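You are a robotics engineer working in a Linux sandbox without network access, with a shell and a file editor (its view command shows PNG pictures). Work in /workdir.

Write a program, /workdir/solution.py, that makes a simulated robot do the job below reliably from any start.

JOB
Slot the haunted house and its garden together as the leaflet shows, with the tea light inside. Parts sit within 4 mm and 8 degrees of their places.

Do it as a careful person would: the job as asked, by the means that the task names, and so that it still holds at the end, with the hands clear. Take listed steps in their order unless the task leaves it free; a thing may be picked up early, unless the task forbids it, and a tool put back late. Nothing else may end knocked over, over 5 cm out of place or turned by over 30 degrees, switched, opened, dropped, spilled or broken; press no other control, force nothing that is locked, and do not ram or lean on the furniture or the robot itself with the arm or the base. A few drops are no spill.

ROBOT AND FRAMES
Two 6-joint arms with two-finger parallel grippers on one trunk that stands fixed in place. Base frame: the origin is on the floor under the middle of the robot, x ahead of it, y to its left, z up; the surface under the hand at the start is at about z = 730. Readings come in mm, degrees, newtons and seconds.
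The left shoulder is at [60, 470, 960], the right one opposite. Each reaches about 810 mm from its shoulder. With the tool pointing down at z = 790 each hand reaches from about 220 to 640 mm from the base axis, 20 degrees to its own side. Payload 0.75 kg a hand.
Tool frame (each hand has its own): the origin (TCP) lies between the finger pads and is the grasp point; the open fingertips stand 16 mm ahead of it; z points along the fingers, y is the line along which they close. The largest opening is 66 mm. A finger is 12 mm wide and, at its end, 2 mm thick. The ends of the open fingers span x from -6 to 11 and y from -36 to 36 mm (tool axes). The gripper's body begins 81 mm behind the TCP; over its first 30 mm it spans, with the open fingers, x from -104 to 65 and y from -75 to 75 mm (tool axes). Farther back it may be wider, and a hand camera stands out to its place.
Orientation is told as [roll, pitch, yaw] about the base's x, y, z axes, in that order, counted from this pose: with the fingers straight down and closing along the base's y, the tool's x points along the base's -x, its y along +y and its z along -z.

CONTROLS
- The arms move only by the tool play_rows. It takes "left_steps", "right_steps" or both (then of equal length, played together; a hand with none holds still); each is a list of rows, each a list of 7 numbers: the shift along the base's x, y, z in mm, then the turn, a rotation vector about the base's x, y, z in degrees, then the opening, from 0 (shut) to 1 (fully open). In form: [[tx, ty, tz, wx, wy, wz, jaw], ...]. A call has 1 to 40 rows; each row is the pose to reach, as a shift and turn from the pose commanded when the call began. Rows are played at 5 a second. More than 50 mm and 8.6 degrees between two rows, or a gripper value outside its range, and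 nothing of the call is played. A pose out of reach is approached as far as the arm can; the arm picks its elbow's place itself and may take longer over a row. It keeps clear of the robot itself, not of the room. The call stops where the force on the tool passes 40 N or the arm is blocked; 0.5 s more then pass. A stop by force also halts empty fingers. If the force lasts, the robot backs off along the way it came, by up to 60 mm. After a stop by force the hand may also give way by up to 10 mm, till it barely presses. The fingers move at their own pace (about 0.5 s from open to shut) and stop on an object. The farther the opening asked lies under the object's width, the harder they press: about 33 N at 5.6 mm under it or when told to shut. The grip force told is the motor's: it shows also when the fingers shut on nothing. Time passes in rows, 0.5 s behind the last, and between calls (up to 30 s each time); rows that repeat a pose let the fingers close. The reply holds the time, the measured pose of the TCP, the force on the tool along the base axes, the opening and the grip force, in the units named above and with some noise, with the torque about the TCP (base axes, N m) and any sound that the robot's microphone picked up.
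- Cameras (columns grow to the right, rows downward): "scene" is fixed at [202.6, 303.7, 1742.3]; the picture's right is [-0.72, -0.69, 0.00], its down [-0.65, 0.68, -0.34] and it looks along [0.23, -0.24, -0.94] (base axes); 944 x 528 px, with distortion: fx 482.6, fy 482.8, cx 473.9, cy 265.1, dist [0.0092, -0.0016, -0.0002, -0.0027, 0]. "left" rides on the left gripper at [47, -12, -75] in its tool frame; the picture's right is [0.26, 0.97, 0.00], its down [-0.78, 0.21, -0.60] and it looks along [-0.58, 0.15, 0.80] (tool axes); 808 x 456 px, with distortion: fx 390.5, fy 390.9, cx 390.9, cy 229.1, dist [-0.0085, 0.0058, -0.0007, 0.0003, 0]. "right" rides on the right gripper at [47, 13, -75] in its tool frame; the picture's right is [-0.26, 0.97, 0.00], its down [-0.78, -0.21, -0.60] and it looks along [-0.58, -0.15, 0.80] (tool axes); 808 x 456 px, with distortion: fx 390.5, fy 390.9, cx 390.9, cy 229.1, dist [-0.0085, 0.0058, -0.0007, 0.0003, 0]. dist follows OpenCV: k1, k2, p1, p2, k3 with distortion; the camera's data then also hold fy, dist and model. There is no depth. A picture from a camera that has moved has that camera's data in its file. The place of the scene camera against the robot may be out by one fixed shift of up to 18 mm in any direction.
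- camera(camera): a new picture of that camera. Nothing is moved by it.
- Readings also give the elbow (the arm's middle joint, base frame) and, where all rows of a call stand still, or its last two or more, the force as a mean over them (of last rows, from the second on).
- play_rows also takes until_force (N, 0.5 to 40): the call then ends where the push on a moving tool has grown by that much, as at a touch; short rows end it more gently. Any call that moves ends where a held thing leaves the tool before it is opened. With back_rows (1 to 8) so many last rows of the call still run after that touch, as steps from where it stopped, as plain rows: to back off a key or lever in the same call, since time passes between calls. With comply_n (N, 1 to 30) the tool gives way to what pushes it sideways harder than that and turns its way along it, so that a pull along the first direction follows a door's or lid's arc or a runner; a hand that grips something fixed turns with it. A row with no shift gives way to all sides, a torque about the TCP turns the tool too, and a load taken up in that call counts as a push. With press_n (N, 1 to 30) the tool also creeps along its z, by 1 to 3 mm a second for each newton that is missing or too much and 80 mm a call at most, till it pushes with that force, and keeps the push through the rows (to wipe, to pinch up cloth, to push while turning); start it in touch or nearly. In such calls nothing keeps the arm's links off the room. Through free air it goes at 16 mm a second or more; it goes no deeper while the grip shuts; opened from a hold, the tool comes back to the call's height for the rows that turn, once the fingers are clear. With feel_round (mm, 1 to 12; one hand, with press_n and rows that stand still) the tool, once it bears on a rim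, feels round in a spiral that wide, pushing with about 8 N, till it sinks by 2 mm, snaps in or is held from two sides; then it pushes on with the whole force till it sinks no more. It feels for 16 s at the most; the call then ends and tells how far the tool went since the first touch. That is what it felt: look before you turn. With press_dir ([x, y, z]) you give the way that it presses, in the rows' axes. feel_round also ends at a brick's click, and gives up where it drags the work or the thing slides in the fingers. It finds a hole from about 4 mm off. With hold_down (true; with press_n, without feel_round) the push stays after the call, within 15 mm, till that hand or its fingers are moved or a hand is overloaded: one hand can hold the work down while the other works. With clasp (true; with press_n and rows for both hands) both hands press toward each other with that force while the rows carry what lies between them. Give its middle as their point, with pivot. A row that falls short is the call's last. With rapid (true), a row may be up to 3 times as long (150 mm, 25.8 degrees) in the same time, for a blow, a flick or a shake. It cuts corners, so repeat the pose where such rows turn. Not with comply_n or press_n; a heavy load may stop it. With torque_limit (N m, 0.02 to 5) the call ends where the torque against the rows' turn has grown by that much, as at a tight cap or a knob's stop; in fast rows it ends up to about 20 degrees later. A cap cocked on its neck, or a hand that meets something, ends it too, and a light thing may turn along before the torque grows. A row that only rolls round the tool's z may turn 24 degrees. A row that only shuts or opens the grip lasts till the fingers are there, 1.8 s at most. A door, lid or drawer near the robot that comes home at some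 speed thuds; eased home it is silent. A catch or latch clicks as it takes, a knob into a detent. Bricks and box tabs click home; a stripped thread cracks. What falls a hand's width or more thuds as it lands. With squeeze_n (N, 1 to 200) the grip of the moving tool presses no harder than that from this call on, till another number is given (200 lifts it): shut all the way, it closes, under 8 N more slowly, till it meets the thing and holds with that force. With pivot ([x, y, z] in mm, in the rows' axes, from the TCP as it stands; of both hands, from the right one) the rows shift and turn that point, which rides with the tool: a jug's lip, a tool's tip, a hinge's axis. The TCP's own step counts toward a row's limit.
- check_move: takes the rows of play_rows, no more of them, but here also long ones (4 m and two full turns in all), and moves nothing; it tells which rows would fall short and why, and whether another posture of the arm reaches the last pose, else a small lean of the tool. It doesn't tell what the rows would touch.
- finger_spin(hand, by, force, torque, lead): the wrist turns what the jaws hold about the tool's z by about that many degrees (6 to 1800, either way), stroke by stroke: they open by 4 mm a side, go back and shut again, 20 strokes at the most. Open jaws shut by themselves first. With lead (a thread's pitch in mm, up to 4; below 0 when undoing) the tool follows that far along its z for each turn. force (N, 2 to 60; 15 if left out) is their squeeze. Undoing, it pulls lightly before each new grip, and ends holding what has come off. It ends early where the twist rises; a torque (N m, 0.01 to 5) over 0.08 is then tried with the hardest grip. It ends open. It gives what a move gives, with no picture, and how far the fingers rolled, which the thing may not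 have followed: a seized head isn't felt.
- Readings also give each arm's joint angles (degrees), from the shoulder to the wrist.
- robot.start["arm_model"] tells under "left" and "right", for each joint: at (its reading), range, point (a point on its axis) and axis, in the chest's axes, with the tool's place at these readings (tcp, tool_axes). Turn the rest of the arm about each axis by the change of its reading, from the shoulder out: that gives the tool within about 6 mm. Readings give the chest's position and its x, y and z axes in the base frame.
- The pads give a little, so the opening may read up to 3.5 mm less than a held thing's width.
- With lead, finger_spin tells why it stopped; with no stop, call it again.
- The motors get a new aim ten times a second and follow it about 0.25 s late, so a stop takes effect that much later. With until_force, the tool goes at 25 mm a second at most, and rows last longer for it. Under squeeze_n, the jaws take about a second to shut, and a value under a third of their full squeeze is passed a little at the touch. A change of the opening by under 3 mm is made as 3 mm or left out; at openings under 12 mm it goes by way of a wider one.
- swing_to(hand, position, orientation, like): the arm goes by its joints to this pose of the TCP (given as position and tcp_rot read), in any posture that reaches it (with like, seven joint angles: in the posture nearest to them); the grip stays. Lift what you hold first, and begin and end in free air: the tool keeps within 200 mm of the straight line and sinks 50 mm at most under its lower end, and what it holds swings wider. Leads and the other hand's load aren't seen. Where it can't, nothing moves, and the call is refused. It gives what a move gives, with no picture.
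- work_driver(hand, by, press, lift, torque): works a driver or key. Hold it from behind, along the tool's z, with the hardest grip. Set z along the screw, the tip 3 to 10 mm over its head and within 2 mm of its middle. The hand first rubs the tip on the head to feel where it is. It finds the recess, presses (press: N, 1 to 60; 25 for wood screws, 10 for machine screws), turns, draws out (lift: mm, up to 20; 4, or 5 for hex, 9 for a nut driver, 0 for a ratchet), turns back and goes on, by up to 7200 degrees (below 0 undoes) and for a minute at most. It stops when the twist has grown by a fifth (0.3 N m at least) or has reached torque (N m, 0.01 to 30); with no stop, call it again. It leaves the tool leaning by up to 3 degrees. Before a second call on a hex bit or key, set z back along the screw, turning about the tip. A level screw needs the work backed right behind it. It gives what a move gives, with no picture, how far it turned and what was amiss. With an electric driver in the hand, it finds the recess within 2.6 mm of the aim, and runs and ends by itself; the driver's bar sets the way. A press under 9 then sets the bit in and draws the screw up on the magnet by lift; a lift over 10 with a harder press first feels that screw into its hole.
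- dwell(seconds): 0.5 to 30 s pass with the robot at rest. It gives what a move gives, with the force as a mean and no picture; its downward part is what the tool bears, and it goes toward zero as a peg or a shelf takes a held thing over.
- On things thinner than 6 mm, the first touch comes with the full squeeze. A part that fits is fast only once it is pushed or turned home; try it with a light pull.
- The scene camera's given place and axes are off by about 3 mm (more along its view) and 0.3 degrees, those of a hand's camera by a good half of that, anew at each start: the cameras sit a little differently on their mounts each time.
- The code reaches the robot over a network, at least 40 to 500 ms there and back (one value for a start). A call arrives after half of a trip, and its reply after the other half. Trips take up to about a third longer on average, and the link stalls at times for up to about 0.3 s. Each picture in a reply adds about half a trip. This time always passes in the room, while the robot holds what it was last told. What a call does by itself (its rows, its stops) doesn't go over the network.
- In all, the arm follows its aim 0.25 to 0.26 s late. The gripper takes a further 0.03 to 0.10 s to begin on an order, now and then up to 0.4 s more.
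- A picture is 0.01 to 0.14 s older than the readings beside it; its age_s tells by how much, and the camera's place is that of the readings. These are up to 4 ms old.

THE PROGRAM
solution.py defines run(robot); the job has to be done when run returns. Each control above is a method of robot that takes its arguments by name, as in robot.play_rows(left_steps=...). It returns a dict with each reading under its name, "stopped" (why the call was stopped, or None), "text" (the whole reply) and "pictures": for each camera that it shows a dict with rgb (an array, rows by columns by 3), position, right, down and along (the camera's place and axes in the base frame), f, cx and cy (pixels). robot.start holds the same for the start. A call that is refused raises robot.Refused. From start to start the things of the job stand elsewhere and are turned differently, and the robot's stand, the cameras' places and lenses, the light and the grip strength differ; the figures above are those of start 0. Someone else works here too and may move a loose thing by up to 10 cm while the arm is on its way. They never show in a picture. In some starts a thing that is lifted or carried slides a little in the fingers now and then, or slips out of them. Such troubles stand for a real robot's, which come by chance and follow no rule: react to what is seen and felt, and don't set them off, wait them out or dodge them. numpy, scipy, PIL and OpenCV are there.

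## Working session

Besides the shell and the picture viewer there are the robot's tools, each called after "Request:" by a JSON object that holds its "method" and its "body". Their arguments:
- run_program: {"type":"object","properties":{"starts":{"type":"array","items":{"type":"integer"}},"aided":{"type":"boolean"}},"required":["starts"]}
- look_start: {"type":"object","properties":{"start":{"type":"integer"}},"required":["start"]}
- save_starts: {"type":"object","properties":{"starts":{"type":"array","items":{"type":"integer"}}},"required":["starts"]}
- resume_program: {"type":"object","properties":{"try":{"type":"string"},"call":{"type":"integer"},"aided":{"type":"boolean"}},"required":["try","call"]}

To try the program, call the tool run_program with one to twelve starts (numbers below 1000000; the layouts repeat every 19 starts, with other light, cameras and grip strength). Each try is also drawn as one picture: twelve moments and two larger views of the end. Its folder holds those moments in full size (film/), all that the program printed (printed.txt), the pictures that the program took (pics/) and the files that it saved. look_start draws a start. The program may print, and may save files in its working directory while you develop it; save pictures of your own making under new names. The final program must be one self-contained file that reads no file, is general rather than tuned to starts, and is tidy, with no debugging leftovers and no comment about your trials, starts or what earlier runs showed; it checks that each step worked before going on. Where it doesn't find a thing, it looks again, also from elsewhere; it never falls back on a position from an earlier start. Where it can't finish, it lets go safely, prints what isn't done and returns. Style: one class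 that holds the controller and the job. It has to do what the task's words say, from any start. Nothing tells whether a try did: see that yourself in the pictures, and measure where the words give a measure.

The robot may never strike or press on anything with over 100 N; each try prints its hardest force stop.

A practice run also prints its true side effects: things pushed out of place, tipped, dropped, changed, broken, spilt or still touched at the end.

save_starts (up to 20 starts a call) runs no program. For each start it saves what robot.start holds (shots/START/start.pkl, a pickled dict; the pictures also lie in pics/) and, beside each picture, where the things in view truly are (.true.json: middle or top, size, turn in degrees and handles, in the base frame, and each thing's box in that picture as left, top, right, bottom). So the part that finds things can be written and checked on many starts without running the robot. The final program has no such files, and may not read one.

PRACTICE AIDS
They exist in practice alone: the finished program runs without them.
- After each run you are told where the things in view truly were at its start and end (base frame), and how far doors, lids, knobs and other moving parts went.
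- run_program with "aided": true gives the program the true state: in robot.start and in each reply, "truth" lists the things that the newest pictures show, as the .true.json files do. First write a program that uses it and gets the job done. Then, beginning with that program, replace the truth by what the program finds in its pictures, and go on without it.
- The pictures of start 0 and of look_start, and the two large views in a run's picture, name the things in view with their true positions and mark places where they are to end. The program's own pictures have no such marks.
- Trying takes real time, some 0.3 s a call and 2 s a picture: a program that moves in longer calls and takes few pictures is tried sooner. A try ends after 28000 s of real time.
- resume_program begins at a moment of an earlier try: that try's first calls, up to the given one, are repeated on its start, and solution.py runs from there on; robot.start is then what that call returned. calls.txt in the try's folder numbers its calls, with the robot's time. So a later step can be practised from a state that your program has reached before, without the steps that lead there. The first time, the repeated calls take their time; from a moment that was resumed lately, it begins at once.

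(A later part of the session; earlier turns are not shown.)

```bash
cd /workdir; wc -l src/*.py dev/*.py; ls runs | tail -30
```

```text
   121 src/a_geom.py
   101 src/b_arm.py
   300 src/c_shapes.py
   282 src/d_vision.py
   151 src/e_space.py
   501 src/f_job.py
   190 src/g_job.py
   212 src/h_job.py
     4 dev/build.py
    16 dev/cal0.py
    29 dev/cal1.py
    38 dev/cardfit.py
    45 dev/carve.py
    76 dev/ctl.py
    12 dev/dbg.py
    21 dev/drive.py
   144 dev/eng0.py
    23 dev/fric.py
    36 dev/gfit.py
    33 dev/gov.py
    86 dev/hook.py
  1858 dev/job.py
    41 dev/kin.py
    50 dev/meas.py
     9 dev/mont.py
     9 dev/off.py
     8 dev/ov.py
    49 dev/planoff.py
    13 dev/plot.py
     9 dev/sf2.py
    22 dev/sf3.py
     8 dev/sf4.py
    24 dev/sf5.py
    17 dev/sf6.py
     8 dev/showlog.py
    43 dev/solidfit.py
    26 dev/tight.py
    18 dev/util.py
  4633 total
002_start5
003_start18
004_start3
005_start3
006_start3
007_start3
008_start1
008_start22
008_start3
009_start3
010_start3
011_start3
012_start3
013_start3
014_start25
014_start3
015_start3
016_start12
016_start15
016_start16
016_start17
016_start18
016_start5
016_start6
016_start9
```

```bash
cd /workdir; cat src/a_geom.py src/b_arm.py src/c_shapes.py
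```

```text
"""Slots a card haunted house and its garden together, as its leaflet shows.

Lengths are in mm and angles in degrees. Every thing, hand and camera is a
frame in one tree. Edge models of the things are fitted to the pictures of the
hand cameras, which places the things and calibrates the arms. One hand sets a
part while the other watches; a part that no single arm can both fetch and set
changes hands on its way.
"""
import functools
import itertools
from types import SimpleNamespace as Record

import cv2
import numpy as np
from scipy.optimize import least_squares
from scipy.spatial import ConvexHull
from scipy.spatial.transform import Rotation

# ------------------------------------------------------------------ geometry

X, Y, Z = np.eye(3)


def length(vectors):
    return np.linalg.norm(vectors, axis=-1)


def unit(vectors):
    return np.asarray(vectors, float) / length(vectors)[..., None]


def shift(offset):
    """The pose, or poses, for a shift."""
    pose = np.tile(np.eye(4), np.shape(offset)[:-1] + (1, 1))
    pose[..., :3, 3] = offset
    return pose


def turn(axis, degrees):
    """The pose, or poses, for a turn about a unit axis."""
    x, y, z = axis
    cross = np.array([[0, -z, y, 0], [z, 0, -x, 0], [-y, x, 0, 0], [0, 0, 0, 0]])
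    angle = np.radians(degrees)[..., None, None]
    return np.eye(4) + np.sin(angle) * cross + (1 - np.cos(angle)) * (cross @ cross)


def moved(step):
    """The pose for a shift and a rotation vector."""
    pose = shift(step[:3])
    pose[:3, :3] = cv2.Rodrigues(np.radians(np.asarray(step[3:], float)))[0]
    return pose


def step_of(pose):
    """The shift and the rotation vector of a pose, or of poses."""
    spin = Rotation.from_matrix(pose[..., :3, :3]).as_rotvec(degrees=True)
    return np.concatenate([pose[..., :3, 3], spin], axis=-1)


inverse = np.linalg.inv


def carry(pose, points):
    """Points of a frame, or of frames, in the parent frame."""
    turned = np.asarray(points, float) @ np.swapaxes(pose[..., :3, :3], -1, -2)
    return turned + (pose[:3, 3] if pose.ndim == 2 else pose[..., None, :3, 3])


def from_axes(x, y, z, origin=(0, 0, 0)):
    left, _, right = np.linalg.svd(np.array([x, y, z], float).T)
    pose = shift(origin)
    pose[:3, :3] = left @ right
    return pose


def about(point, pose):
    """The same turn, made about a point."""
    return shift(point) @ pose @ shift(-np.asarray(point, float))


def between(start, end, shares):
    """Poses on the straight way from one pose to another."""
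    step = step_of(inverse(start) @ end)
    return np.array([start @ moved(step * share) for share in shares])


def grid(*axes):
    return np.stack(np.meshgrid(*axes, indexing="ij"), axis=-1).reshape(-1, len(axes))


def heading(vectors):
    return np.degrees(np.arctan2(vectors[..., 1], vectors[..., 0]))


def angle_between(a, b):
    return np.degrees(np.arccos(np.clip((unit(a) * unit(b)).sum(-1), -1, 1)))


def frame(name, parent=None, local=np.eye(4), **details):
    return Record(identity=object(), name=name, parent=parent, local=local, **details)


def world(node):
    return node.local if node.parent is None else world(node.parent) @ node.local


def root_of(node):
    return node if node.parent is None else root_of(node.parent)


def rides_on(node, other):
    return node is not None and (node is other or rides_on(node.parent, other))


def attach(node, parent):
    """Hangs a frame under another one, or under none, without moving it."""
    pose = world(node)
    node.parent = parent
    node.local = pose if parent is None else inverse(world(parent)) @ pose


# ---------------------------------------------------------------------- arms

MIRROR = {"left": -1, "right": 1}
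TOOL_DOWN = np.diag([-1.0, 1.0, -1.0, 1.0])
UPPER_ARM, FOREARM, WRIST_TO_TOOL = np.array([59.55, 0, 300]), 300.0, 199.8
JOINT_LOW = np.array([-100, -90, 24, -165, 14, -168])
JOINT_HIGH = np.array([120, 66, 165, 165, 118, 168])
# (joint that carries it, kg, place in that joint's frame)
MASSES = [(1, 0.8, (39, 0, 195)), (2, 0.75, (0, 0, 165)), (5, 0.75, (-20, 0, 95))]
SAG, LOAD_STICTION = np.array([[0, 0.15, 0.18, 0.4, 0, 0], [0, 0.1, 0.12, 0, 0, 0]])
STICTION = np.array([0.1, 0.15, 0.15, 0.22, 0.3, 0.2])
FULL_OPENING, FINGERTIP = 66.0, 16.0


def shoulder(side):
    return np.array([60.0, -470.0 * MIRROR[side], 960.0])


def joint_axes(side):
    roll = MIRROR[side] * Z
    return roll, Y, Y, roll, Y, roll


def joint_frames(side, joints):
    offsets = shoulder(side), 0 * Z, UPPER_ARM, FOREARM * Z, 0 * Z, 0 * Z
    frames, pose = [], np.eye(4)
    for offset, axis, angle in zip(offsets, joint_axes(side), np.moveaxis(joints, -1, 0)):
        pose = pose @ shift(offset) @ turn(axis, angle)
        frames.append(pose)
    return frames


def tool_pose(side, joints):
    return joint_frames(side, joints)[-1] @ shift(WRIST_TO_TOOL * Z)


def joints_for(side, poses):
    """The joint angles for tool poses, elbow up; NaN where out of reach."""
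    wrist = poses[..., :3, 3] - WRIST_TO_TOOL * poses[..., :3, 2] - shoulder(side)
    span, upper = length(wrist), length(UPPER_ARM)
    crook = np.degrees(np.arctan2(UPPER_ARM[0], UPPER_ARM[2]))
    with np.errstate(invalid="ignore"):
        bend = np.arccos((span ** 2 - upper ** 2 - FOREARM ** 2) / (2 * upper * FOREARM))
        rise = np.arccos((span ** 2 + upper ** 2 - FOREARM ** 2) / (2 * upper * span))
    waist, elbow = heading(wrist), np.degrees(bend) + crook
    lift = angle_between(wrist, Z) - np.degrees(rise) - crook
    rest = turn(Y, -lift - elbow) @ turn(Z, -waist) @ poses
    twist, pitch = heading(rest[..., :3, 2]), angle_between(rest[..., :3, 2], Z)
    roll = heading(rest[..., 2, :2] * (-1, 1))
    sign = MIRROR[side]
    return np.stack([sign * waist, lift, elbow, sign * twist, pitch, sign * roll], axis=-1)


def joint_room(joints):
    """How far the joints are from their nearest limit; below zero beyond it."""
    room = np.minimum(joints - JOINT_LOW, JOINT_HIGH - joints).min(-1)
    short_of_forearm = 95 + 1.2 * np.maximum(0, 150 - np.abs(joints[..., 5])) - joints[..., 4]
    return np.nan_to_num(np.minimum(room, short_of_forearm), nan=-99.0)


def strain(joints):
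    """A cost for postures near the limits; infinite well beyond them."""
    room = joint_room(joints)
    cost = (np.maximum(0, 24 - room) / 14) ** 2 + (np.maximum(0, 5 - room) / 3) ** 2
    return np.where(room > -4, cost, np.inf)


def gravity_loads(side, joints):
    """The torque of the arm's own weight on each joint, in N m."""
    frames = joint_frames(side, joints)
    loads = np.zeros(np.shape(joints))
    for carrier, mass, place in MASSES:
        centre = frames[carrier][..., :3, :] @ (*place, 1)
        for j, axis in enumerate(joint_axes(side)[:carrier + 1]):
            lever, hinge = centre - frames[j][..., :3, 3], frames[j][..., :3, :3] @ axis
            moment = lever[..., 0] * hinge[..., 1] - lever[..., 1] * hinge[..., 0]
            loads[..., j] += 0.00981 * mass * moment
    return loads


def joint_errors(side, calibration, joints):
    """How far the links stand from the motors' readings: offsets, and flex under load."""
    return calibration[:6] + calibration[6:12] * gravity_loads(side, joints)


def joint_lag(side, joints, ways):
    """How far the soft joints rest from their command after moving the given ways (-1 to 1)."""
    loads = gravity_loads(side, joints)
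    return SAG * loads - ways * (STICTION + LOAD_STICTION * np.abs(loads))


def read_pose(reply, side):
    pose = shift(reply[side + "_position"])
    pose[:3, :3] = Rotation.from_euler("xyz", reply[side + "_tcp_rot"], degrees=True).as_matrix()
    return pose @ TOOL_DOWN


def picture_pose(picture):
    return from_axes(picture["right"], picture["down"], picture["along"], picture["position"])


# -------------------------------------------------------------------- shapes

ANY = (np.nan,) * 3
GREEN, EARTH, STONE = (120, 161, 114), (150, 112, 78), (200, 185, 164)
RIM, SLOT, WOOD, GRAIN = (215, 205, 180), (50, 42, 34), (186, 145, 104), (145, 110, 80)
PURPLE, YELLOW, INK, WHITE = (135, 96, 140), (217, 162, 55), (54, 45, 42), (215, 197, 178)
GREY, ASH, ORANGE, VIOLET = (130, 120, 116), (135, 125, 120), (200, 90, 40), (90, 55, 90)
BLACK, BROWN, SLATE, BRICK = (52, 43, 38), (112, 71, 42), (60, 52, 60), (138, 70, 57)
BOARD = (175, 155, 135)
CARD, TAB, SLAB = 3.0, 9.0, 12.0


def sides_of(corners):
    return zip(corners, np.roll(corners, -1, axis=0))


def normal_of(corners):
    return unit(np.cross(corners, np.roll(corners, -1, axis=0)).sum(0))


def rectangle(u, v, half_u, half_v):
    return [(u + a * half_u, v + b * half_v) for a, b in ((-1, -1), (1, -1), (1, 1), (-1, 1))]


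def arc(u, v, radius_u, radius_v, first, last, count):
    angles = np.radians(np.linspace(first, last, count))
    return list(zip(u + radius_u * np.cos(angles), v + radius_v * np.sin(angles)))


def oval(u, v, radius_u, radius_v, count=20):
    swell = 1 + (np.pi / count) ** 2 / 3
    return arc(u, v, radius_u * swell, radius_v * swell, 0, 360 - 360 / count, count)


def flipped(outline):
    return [(-u, v) for u, v in outline[::-1]]


def mirrored(half):
    """A whole outline from its right half, which runs upward."""
    return half + [point for point in flipped(half) if abs(point[0]) > 1e-6]


def level(outline, z):
    return np.array([(u, v, z) for u, v in outline])


def prism(outline, low, high, colour, rim_colour):
    """Faces as (corners, colour); corners run anticlockwise as seen from outside."""
    walls = [(np.array([(*a, low), (*b, low), (*b, high), (*a, high)]), rim_colour)
             for a, b in sides_of(outline)]
    return [(level(outline, high), colour), (level(outline[::-1], low), colour)] + walls


def spaced(a, b, pitch):
    count = max(1, round(length(b - a) / pitch))
    return a + np.outer((np.arange(count) + 0.5) / count, b - a)


def face_points(corners, pitch):
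    """Points along the rim of a face and over its inside."""
    normal, along = normal_of(corners), unit(corners[1] - corners[0])
    plane = from_axes(along, np.cross(normal, along), normal, corners[0])
    flat = carry(inverse(plane), corners)[:, :2].astype(np.float32)
    grid = itertools.product(*(np.arange(a, b, pitch) for a, b in zip(flat.min(0), flat.max(0))))
    inside = [(u, v, 0) for u, v in grid if cv2.pointPolygonTest(flat, (u, v), True) > pitch / 2]
    rim = [spaced(a, b, pitch) for a, b in sides_of(corners)]
    return np.vstack([corners, *rim, carry(plane, np.reshape(inside, (-1, 3)))])


def thinned(points, pitch):
    return points[np.unique(np.round(points / pitch), axis=0, return_index=True)[1]]


def hull_planes(corners):
    return np.unique(ConvexHull(corners).equations.round(5), axis=0)


def extent(points):
    middle = (points.min(0) + points.max(0)) / 2
    return dict(middle=middle, radius=length(points - middle).max())


def bunched(cloud, padding):
    """Points in compact bunches of equal size, so that far ones can be passed over."""
    depth = max(0, int(np.log2(len(cloud) / 20)))
    size = -(-len(cloud) // 2 ** depth)
    bunches = np.resize(np.c_[cloud, padding + 0 * cloud[:, 0]], (1, size * 2 ** depth, 4))
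    for _ in range(depth):
        longest = np.ptp(bunches[..., :3], axis=1).argmax(1)
        order = bunches[np.arange(len(bunches)), :, longest].argsort(1)
        bunches = np.take_along_axis(bunches, order[..., None], 1).reshape(2 * len(bunches), -1, 4)
    points, paddings = bunches[..., :3], bunches[..., 3]
    centres = points.mean(1)
    return dict(cloud=cloud, bunches=points, paddings=paddings, centres=centres,
                reaches=(length(points - centres[:, None]) + paddings).max(1))


def shape(faces, prints=(), blocks=(), sheet=None):
    """The model of a thing: its edges with the colours on both sides, and its bulk.

    A print is (corners, colour, colour around it). Blocks are the convex pieces
    that hide what lies behind them; a card has a sheet in their stead.
    """
    def beside(a, b, corners, colour):
        normal = normal_of(corners)
        return np.r_[normal, colour, np.abs((corners - a) @ np.cross(normal, unit(b - a))).max()]

    lines = [(a, b, beside(a, b, corners, colour), beside(a, b, corners, ground))
             for corners, colour, ground in prints for a, b in sides_of(corners)]
    rims = {tuple(np.r_[a, b].round(2)): beside(a, b, corners, colour)
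            for corners, colour in faces for a, b in sides_of(corners)}
    for ends, left in rims.items():
        back = ends[3:] + ends[:3]
        if back not in rims or ends < back:
            right = rims.get(back, np.r_[left[:3], ANY, 99])
            lines.append((np.array(ends[:3]), np.array(ends[3:]), left, right))
    rows = np.array([np.r_[point, unit(b - a), left, right]
                     for a, b, left, right in lines for point in spaced(a, b, 2.5)])
    both = rows[:, 6:].reshape(-1, 2, 7)
    cloud = thinned(np.vstack([face_points(corners, 8.0) for corners, _ in faces]), 3.0)
    return Record(points=rows[:, :3], along=rows[:, 3:6], normals=both[..., :3],
                  colours=both[..., 3:6], breadths=both[..., 6], sheet=sheet,
                  blocks=[hull_planes(block) for block in blocks],
                  **extent(rows[:, :3]), **bunched(cloud, 1.5))


def corners_of(faces):
    return np.vstack([corners for corners, _ in faces])


def on_sheet(sheet, u, v):
    """How far points of a card's plane lie inside its outline; below zero outside."""
    place = np.nan_to_num([v, u]) * 2 + 250
    within = np.clip(place, 0, 499)
    return sheet[tuple(within.astype(int))] - np.abs(place - within).max(0) / 2


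def card(half, colour, prints=(), holes=()):
    """A card printed alike on both faces: x across, y through, z up from its seat."""
    outline, upright = mirrored(half), turn(X, 90)
    filled = np.zeros((500, 500), np.uint8)
    for value, polygon in [(1, outline)] + [(0, hole) for hole in holes]:
        cv2.fillPoly(filled, [np.round(np.array(polygon) * 2 + 249.5).astype(int)], value)
    inside, outside = (cv2.distanceTransform(m, cv2.DIST_L2, 5) for m in (filled, 1 - filled))
    faces = [(carry(upright, corners), paint)
             for corners, paint in prism(outline, -CARD / 2, CARD / 2, colour, BOARD)]
    marks = [(carry(turn(Z, back) @ upright, level(polygon, CARD / 2)), paint, ground)
             for polygon, paint, ground in prints for back in (0, 180)]
    return shape(faces, marks, sheet=(inside - outside) / 2)


def pair(polygon, colour, ground):
    return [(polygon, colour, ground), (flipped(polygon), colour, ground)]


def tab(half_width, middle=0.0):
    right = [(half_width - 1.5, -TAB), (half_width, 1.5 - TAB), (half_width, 0)]
    return [(middle + u, v) for u, v in (flipped(right) + right if middle else right)]


def gable_wall(opening, frame_around, windows):
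    half = tab(9, 24) + [(54, 0), (54, 46), (45.8, 46), (43.8, 44), (43.8, 30), (40.2, 30),
                         (40.2, 70), (0, 115)]
    prints = [(oval(0, 82, 9.6, 9.6), YELLOW, ANY), (opening, ANY, INK),
              (frame_around, INK, PURPLE)]
    return card(half, PURPLE, prints + windows, [opening])


def slit(depth):
    return [(0, depth), (1.8, depth), (1.8, 2), (3.8, 0)]


def cards():
    picket = [(8.6, 24), (0, 33)]
    gaps = [mark for u in (8.6, 25.8) for v, half in ((2.4, 2.3), (12.35, 3.35))
            for mark in pair(rectangle(u, v, 2.2, half), INK, WHITE)]
    boughs = [(19.5, 0), (10.5, 10.3), (9.7, 38), (26, 44.5), (38, 61), (20, 54), (30.5, 72),
              (31.5, 91), (13, 66), (14.7, 86), (8, 102)]
    grin = [(0, 6.4), (7.2, 7.4), (13.2, 14.3), (7, 11.9), (5, 13.8), (2.7, 11.3)]
    return {
        "door wall": gable_wall(mirrored([(10, 0), (10, 26), (0, 36)]),
                                mirrored([(12.4, 0), (12.4, 27), (0, 39.3)]),
                                pair(rectangle(24, 50, 7, 9), YELLOW, ANY)),
        "window wall": gable_wall(rectangle(0, 34, 13, 13), rectangle(0, 34, 15.5, 15.5), []),
        "side wall": card([(30.2, 0), (32.2, 2), (32.2, 30), (35.8, 30), (35.8, 2), (37.8, 0),
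                           (47, 0), (47, 63)], PURPLE,
                          pair(rectangle(14, 36, 7.2, 10.3), YELLOW, ANY)),
        "bat": card(tab(5.5) + [(8.5, 0), (6, 10), (14, 14), (21, 11), (28.7, 15.8), (24, 30),
                              (7, 22), (5, 33), (0, 28)], VIOLET),
        "black tree": card(tab(14) + boughs + [(u, 102 - v) for u, v in slit(54)[::-1]], BLACK),
        "brown tree": card(slit(48) + boughs, BROWN),
        "gravestone": card(tab(10) + [(16, 0)] + arc(0, 27, 16, 16, 0, 90, 7), GREY,
                           [(rectangle(0, v, half, 0.7), INK, GREY)
                            for v, half in ((11.3, 10), (15.7, 8), (20.1, 10))]),
        "pumpkin": card(tab(7) + arc(0, 15, 23, 18.4, -54, 82, 11) + [(2.5, 41)], ORANGE,
                        pair([(2.7, 19), (12, 19), (7.5, 25.8)], INK, ORANGE)
                        + [(mirrored(grin), INK, ORANGE)]),
        "ghost": card(tab(12.5) + [(19, 0), (15, 25), (22, 34.3), (14, 35.3)]
                      + arc(0, 44, 14, 14, 0, 90, 7), WHITE,
                      pair(oval(5, 46.2, 2.35, 3.45, 10), INK, WHITE)
                      + [(oval(0, 36.3, 2.9, 4, 10), INK, WHITE)]),
        "fence": card(tab(25) + [(43, 0)] + [(u + step, v) for step in (34.4, 17.2, 0)
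                                             for u, v in picket], WHITE, gaps),
    }


def slab(half_u, half_v, colour, rim_colour, prints=()):
    faces = prism(rectangle(0, 0, half_u, half_v), -SLAB, 0, colour, rim_colour)
    return shape(faces, prints, [corners_of(faces)])


def garden():
    """The base: x along it, y from its fences to its house, z up from its top."""
    slots = [(u, v, 9.5) for u in (-39, 9) for v in (4, 72)] + [
        (98, 52, 14.5), (-118, -38, 13), (-62, -38, 7.5), (56, -38, 10.5), (116, -38, 10.5),
        (-95, -82, 25.5), (84, -82, 25.5)]
    prints = [(rectangle(-15, 38, 42, 34), EARTH, GREEN), (oval(-15, 38, 18.8, 18.8), ANY, EARTH),
              (rectangle(-116, 50, 20.25, 20.25), RIM, GREEN),
              (rectangle(-116, 50, 18.5, 18.5), (80, 68, 55), RIM)]
    for u, v, half in slots:
        prints += [(rectangle(u, v, half, 1.8), SLOT, RIM),
                   (rectangle(u, v, half + 1.7, 3.55), RIM, GREEN)]
    prints += [(oval(-19 + 8 * (k % 2), -10 - 16 * k, 15, 6.5), STONE, GREEN) for k in range(6)]
    return slab(150, 100, GREEN, ANY, [(level(p, 0), a, b) for p, a, b in prints])


def tea_light():
    body = prism(oval(0, 0, 18, 18, 24), 0, 16.5, WHITE, ANY)
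    flame = prism(oval(0, 0, 3.5, 3.5, 6), 16.5, 35, ANY, ANY)
    return shape(body + flame, blocks=[corners_of(body), corners_of(flame)])


def roof():
    """x across the ridge, z up from the eaves."""
    section = [(51.9, 0), (54.1, 2.3), (0, 64.3), (0, 59.5)]
    panel = [(carry(turn(X, 90), corners), colour)
             for corners, colour in prism(section, -47.8, 47.8, BOARD, SLATE)]
    del panel[4]
    other = [(carry(turn(Z, 180), corners), colour) for corners, colour in panel]
    chimney = prism(rectangle(0, 0, 10, 10), 53, 84.4, BRICK, BRICK)
    return shape(panel + other + chimney, [(level(rectangle(0, 0, 6, 1.8), 84.4), SLOT, BRICK)],
                 [corners_of(piece) for piece in (panel, other, chimney)])


def tower():
    faces = prism(rectangle(0, 0, 18, 18), 0, 114, WHITE, ASH)
    faces[1] = faces[1][0], ANY
    windows = [(carry(turn(Z, yaw) @ turn(X, 90), level(rectangle(0, v, 4.8, 8.8), 18)), YELLOW, ANY)
               for v in (45, 88) for yaw in range(0, 360, 90)]
    socket = level(rectangle(0, 0, 15, 15), 114), ANY, WHITE
    return shape(faces, windows + [socket], [corners_of(faces)])


def cap():
    """z up from its seat on the tower."""
    plate = prism(rectangle(0, 0, 22.2, 22.2), 0, 12.4, SLATE, SLATE)
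    spire = [(np.array([a, b, (0, 0, 63)]), ORANGE)
             for a, b in sides_of(level(rectangle(0, 0, 20.25, 20.25), 12.4))]
    plug = prism(rectangle(0, 0, 14.5, 14.5), -10, 0, ANY, ANY)
    return shape(plate + spire + plug, blocks=[corners_of(piece) for piece in (plate, spire, plug)])


def leaflet():
    """It leans back along x from its lower edge."""
    page = carry(turn(Y, 30), [(0, 210, 0), (0, -210, 0), (0, -210, 297), (0, 210, 297)])
    return shape([(page, WHITE)], blocks=[np.vstack([page, page * (1, 1, 0)])])


def box(low, high):
    return np.array(list(itertools.product(*zip(low, high))), float)


def bulk(blocks, pitches):
    """The model of a piece of the robot: convex blocks, and padded points all over them."""
    clouds = [thinned(np.vstack([face_points(block[corners], pitch)
                                 for corners in ConvexHull(block).simplices]), pitch)
              for block, pitch in zip(blocks, pitches)]
    cloud = np.vstack(clouds)
    padding = np.repeat(0.25 * np.array(pitches), [len(points) for points in clouds])
    return Record(blocks=[hull_planes(block) for block in blocks], sheet=None,
                  **extent(cloud), **bunched(cloud, padding))


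@functools.cache
def gripper(opening):
    sections = [(16, -4, 9, 2), (0, -8, 12, 8), (-22, -18, 19, 17), (-36, -25, 25, 22),
                (-50, -30, 28, 24), (-78, -25, 22, 26)]
    finger = np.array([(x, opening / 2 + y, z) for z, low, high, thick in sections
                       for x in (low, high) for y in (0, thick)])
    fingers = [piece * (1, sign, 1) for piece in (finger[:8], finger[4:]) for sign in (1, -1)]
    rail, camera = box((-25, -76, -102), (21, 76, -78)), box((35, -24, -96), (65, 24, -70))
    bracket = [box((-126, -23, -150), (-80, 23, -100)), box((-80, -16, -150), (-30, 16, -115))]
    wrist = [box((-32, -26, -150), (32, 26, -100)), box((-32, -36, -232), (32, 36, -150))]
    return bulk([*fingers, rail, camera, *bracket, *wrist], (3, 3, 4, 4, 5, 8, 10, 12, 12, 16))


FOREARM_BULK = bulk([box((-38, -42, -40), (38, 42, FOREARM))], (25,))
```

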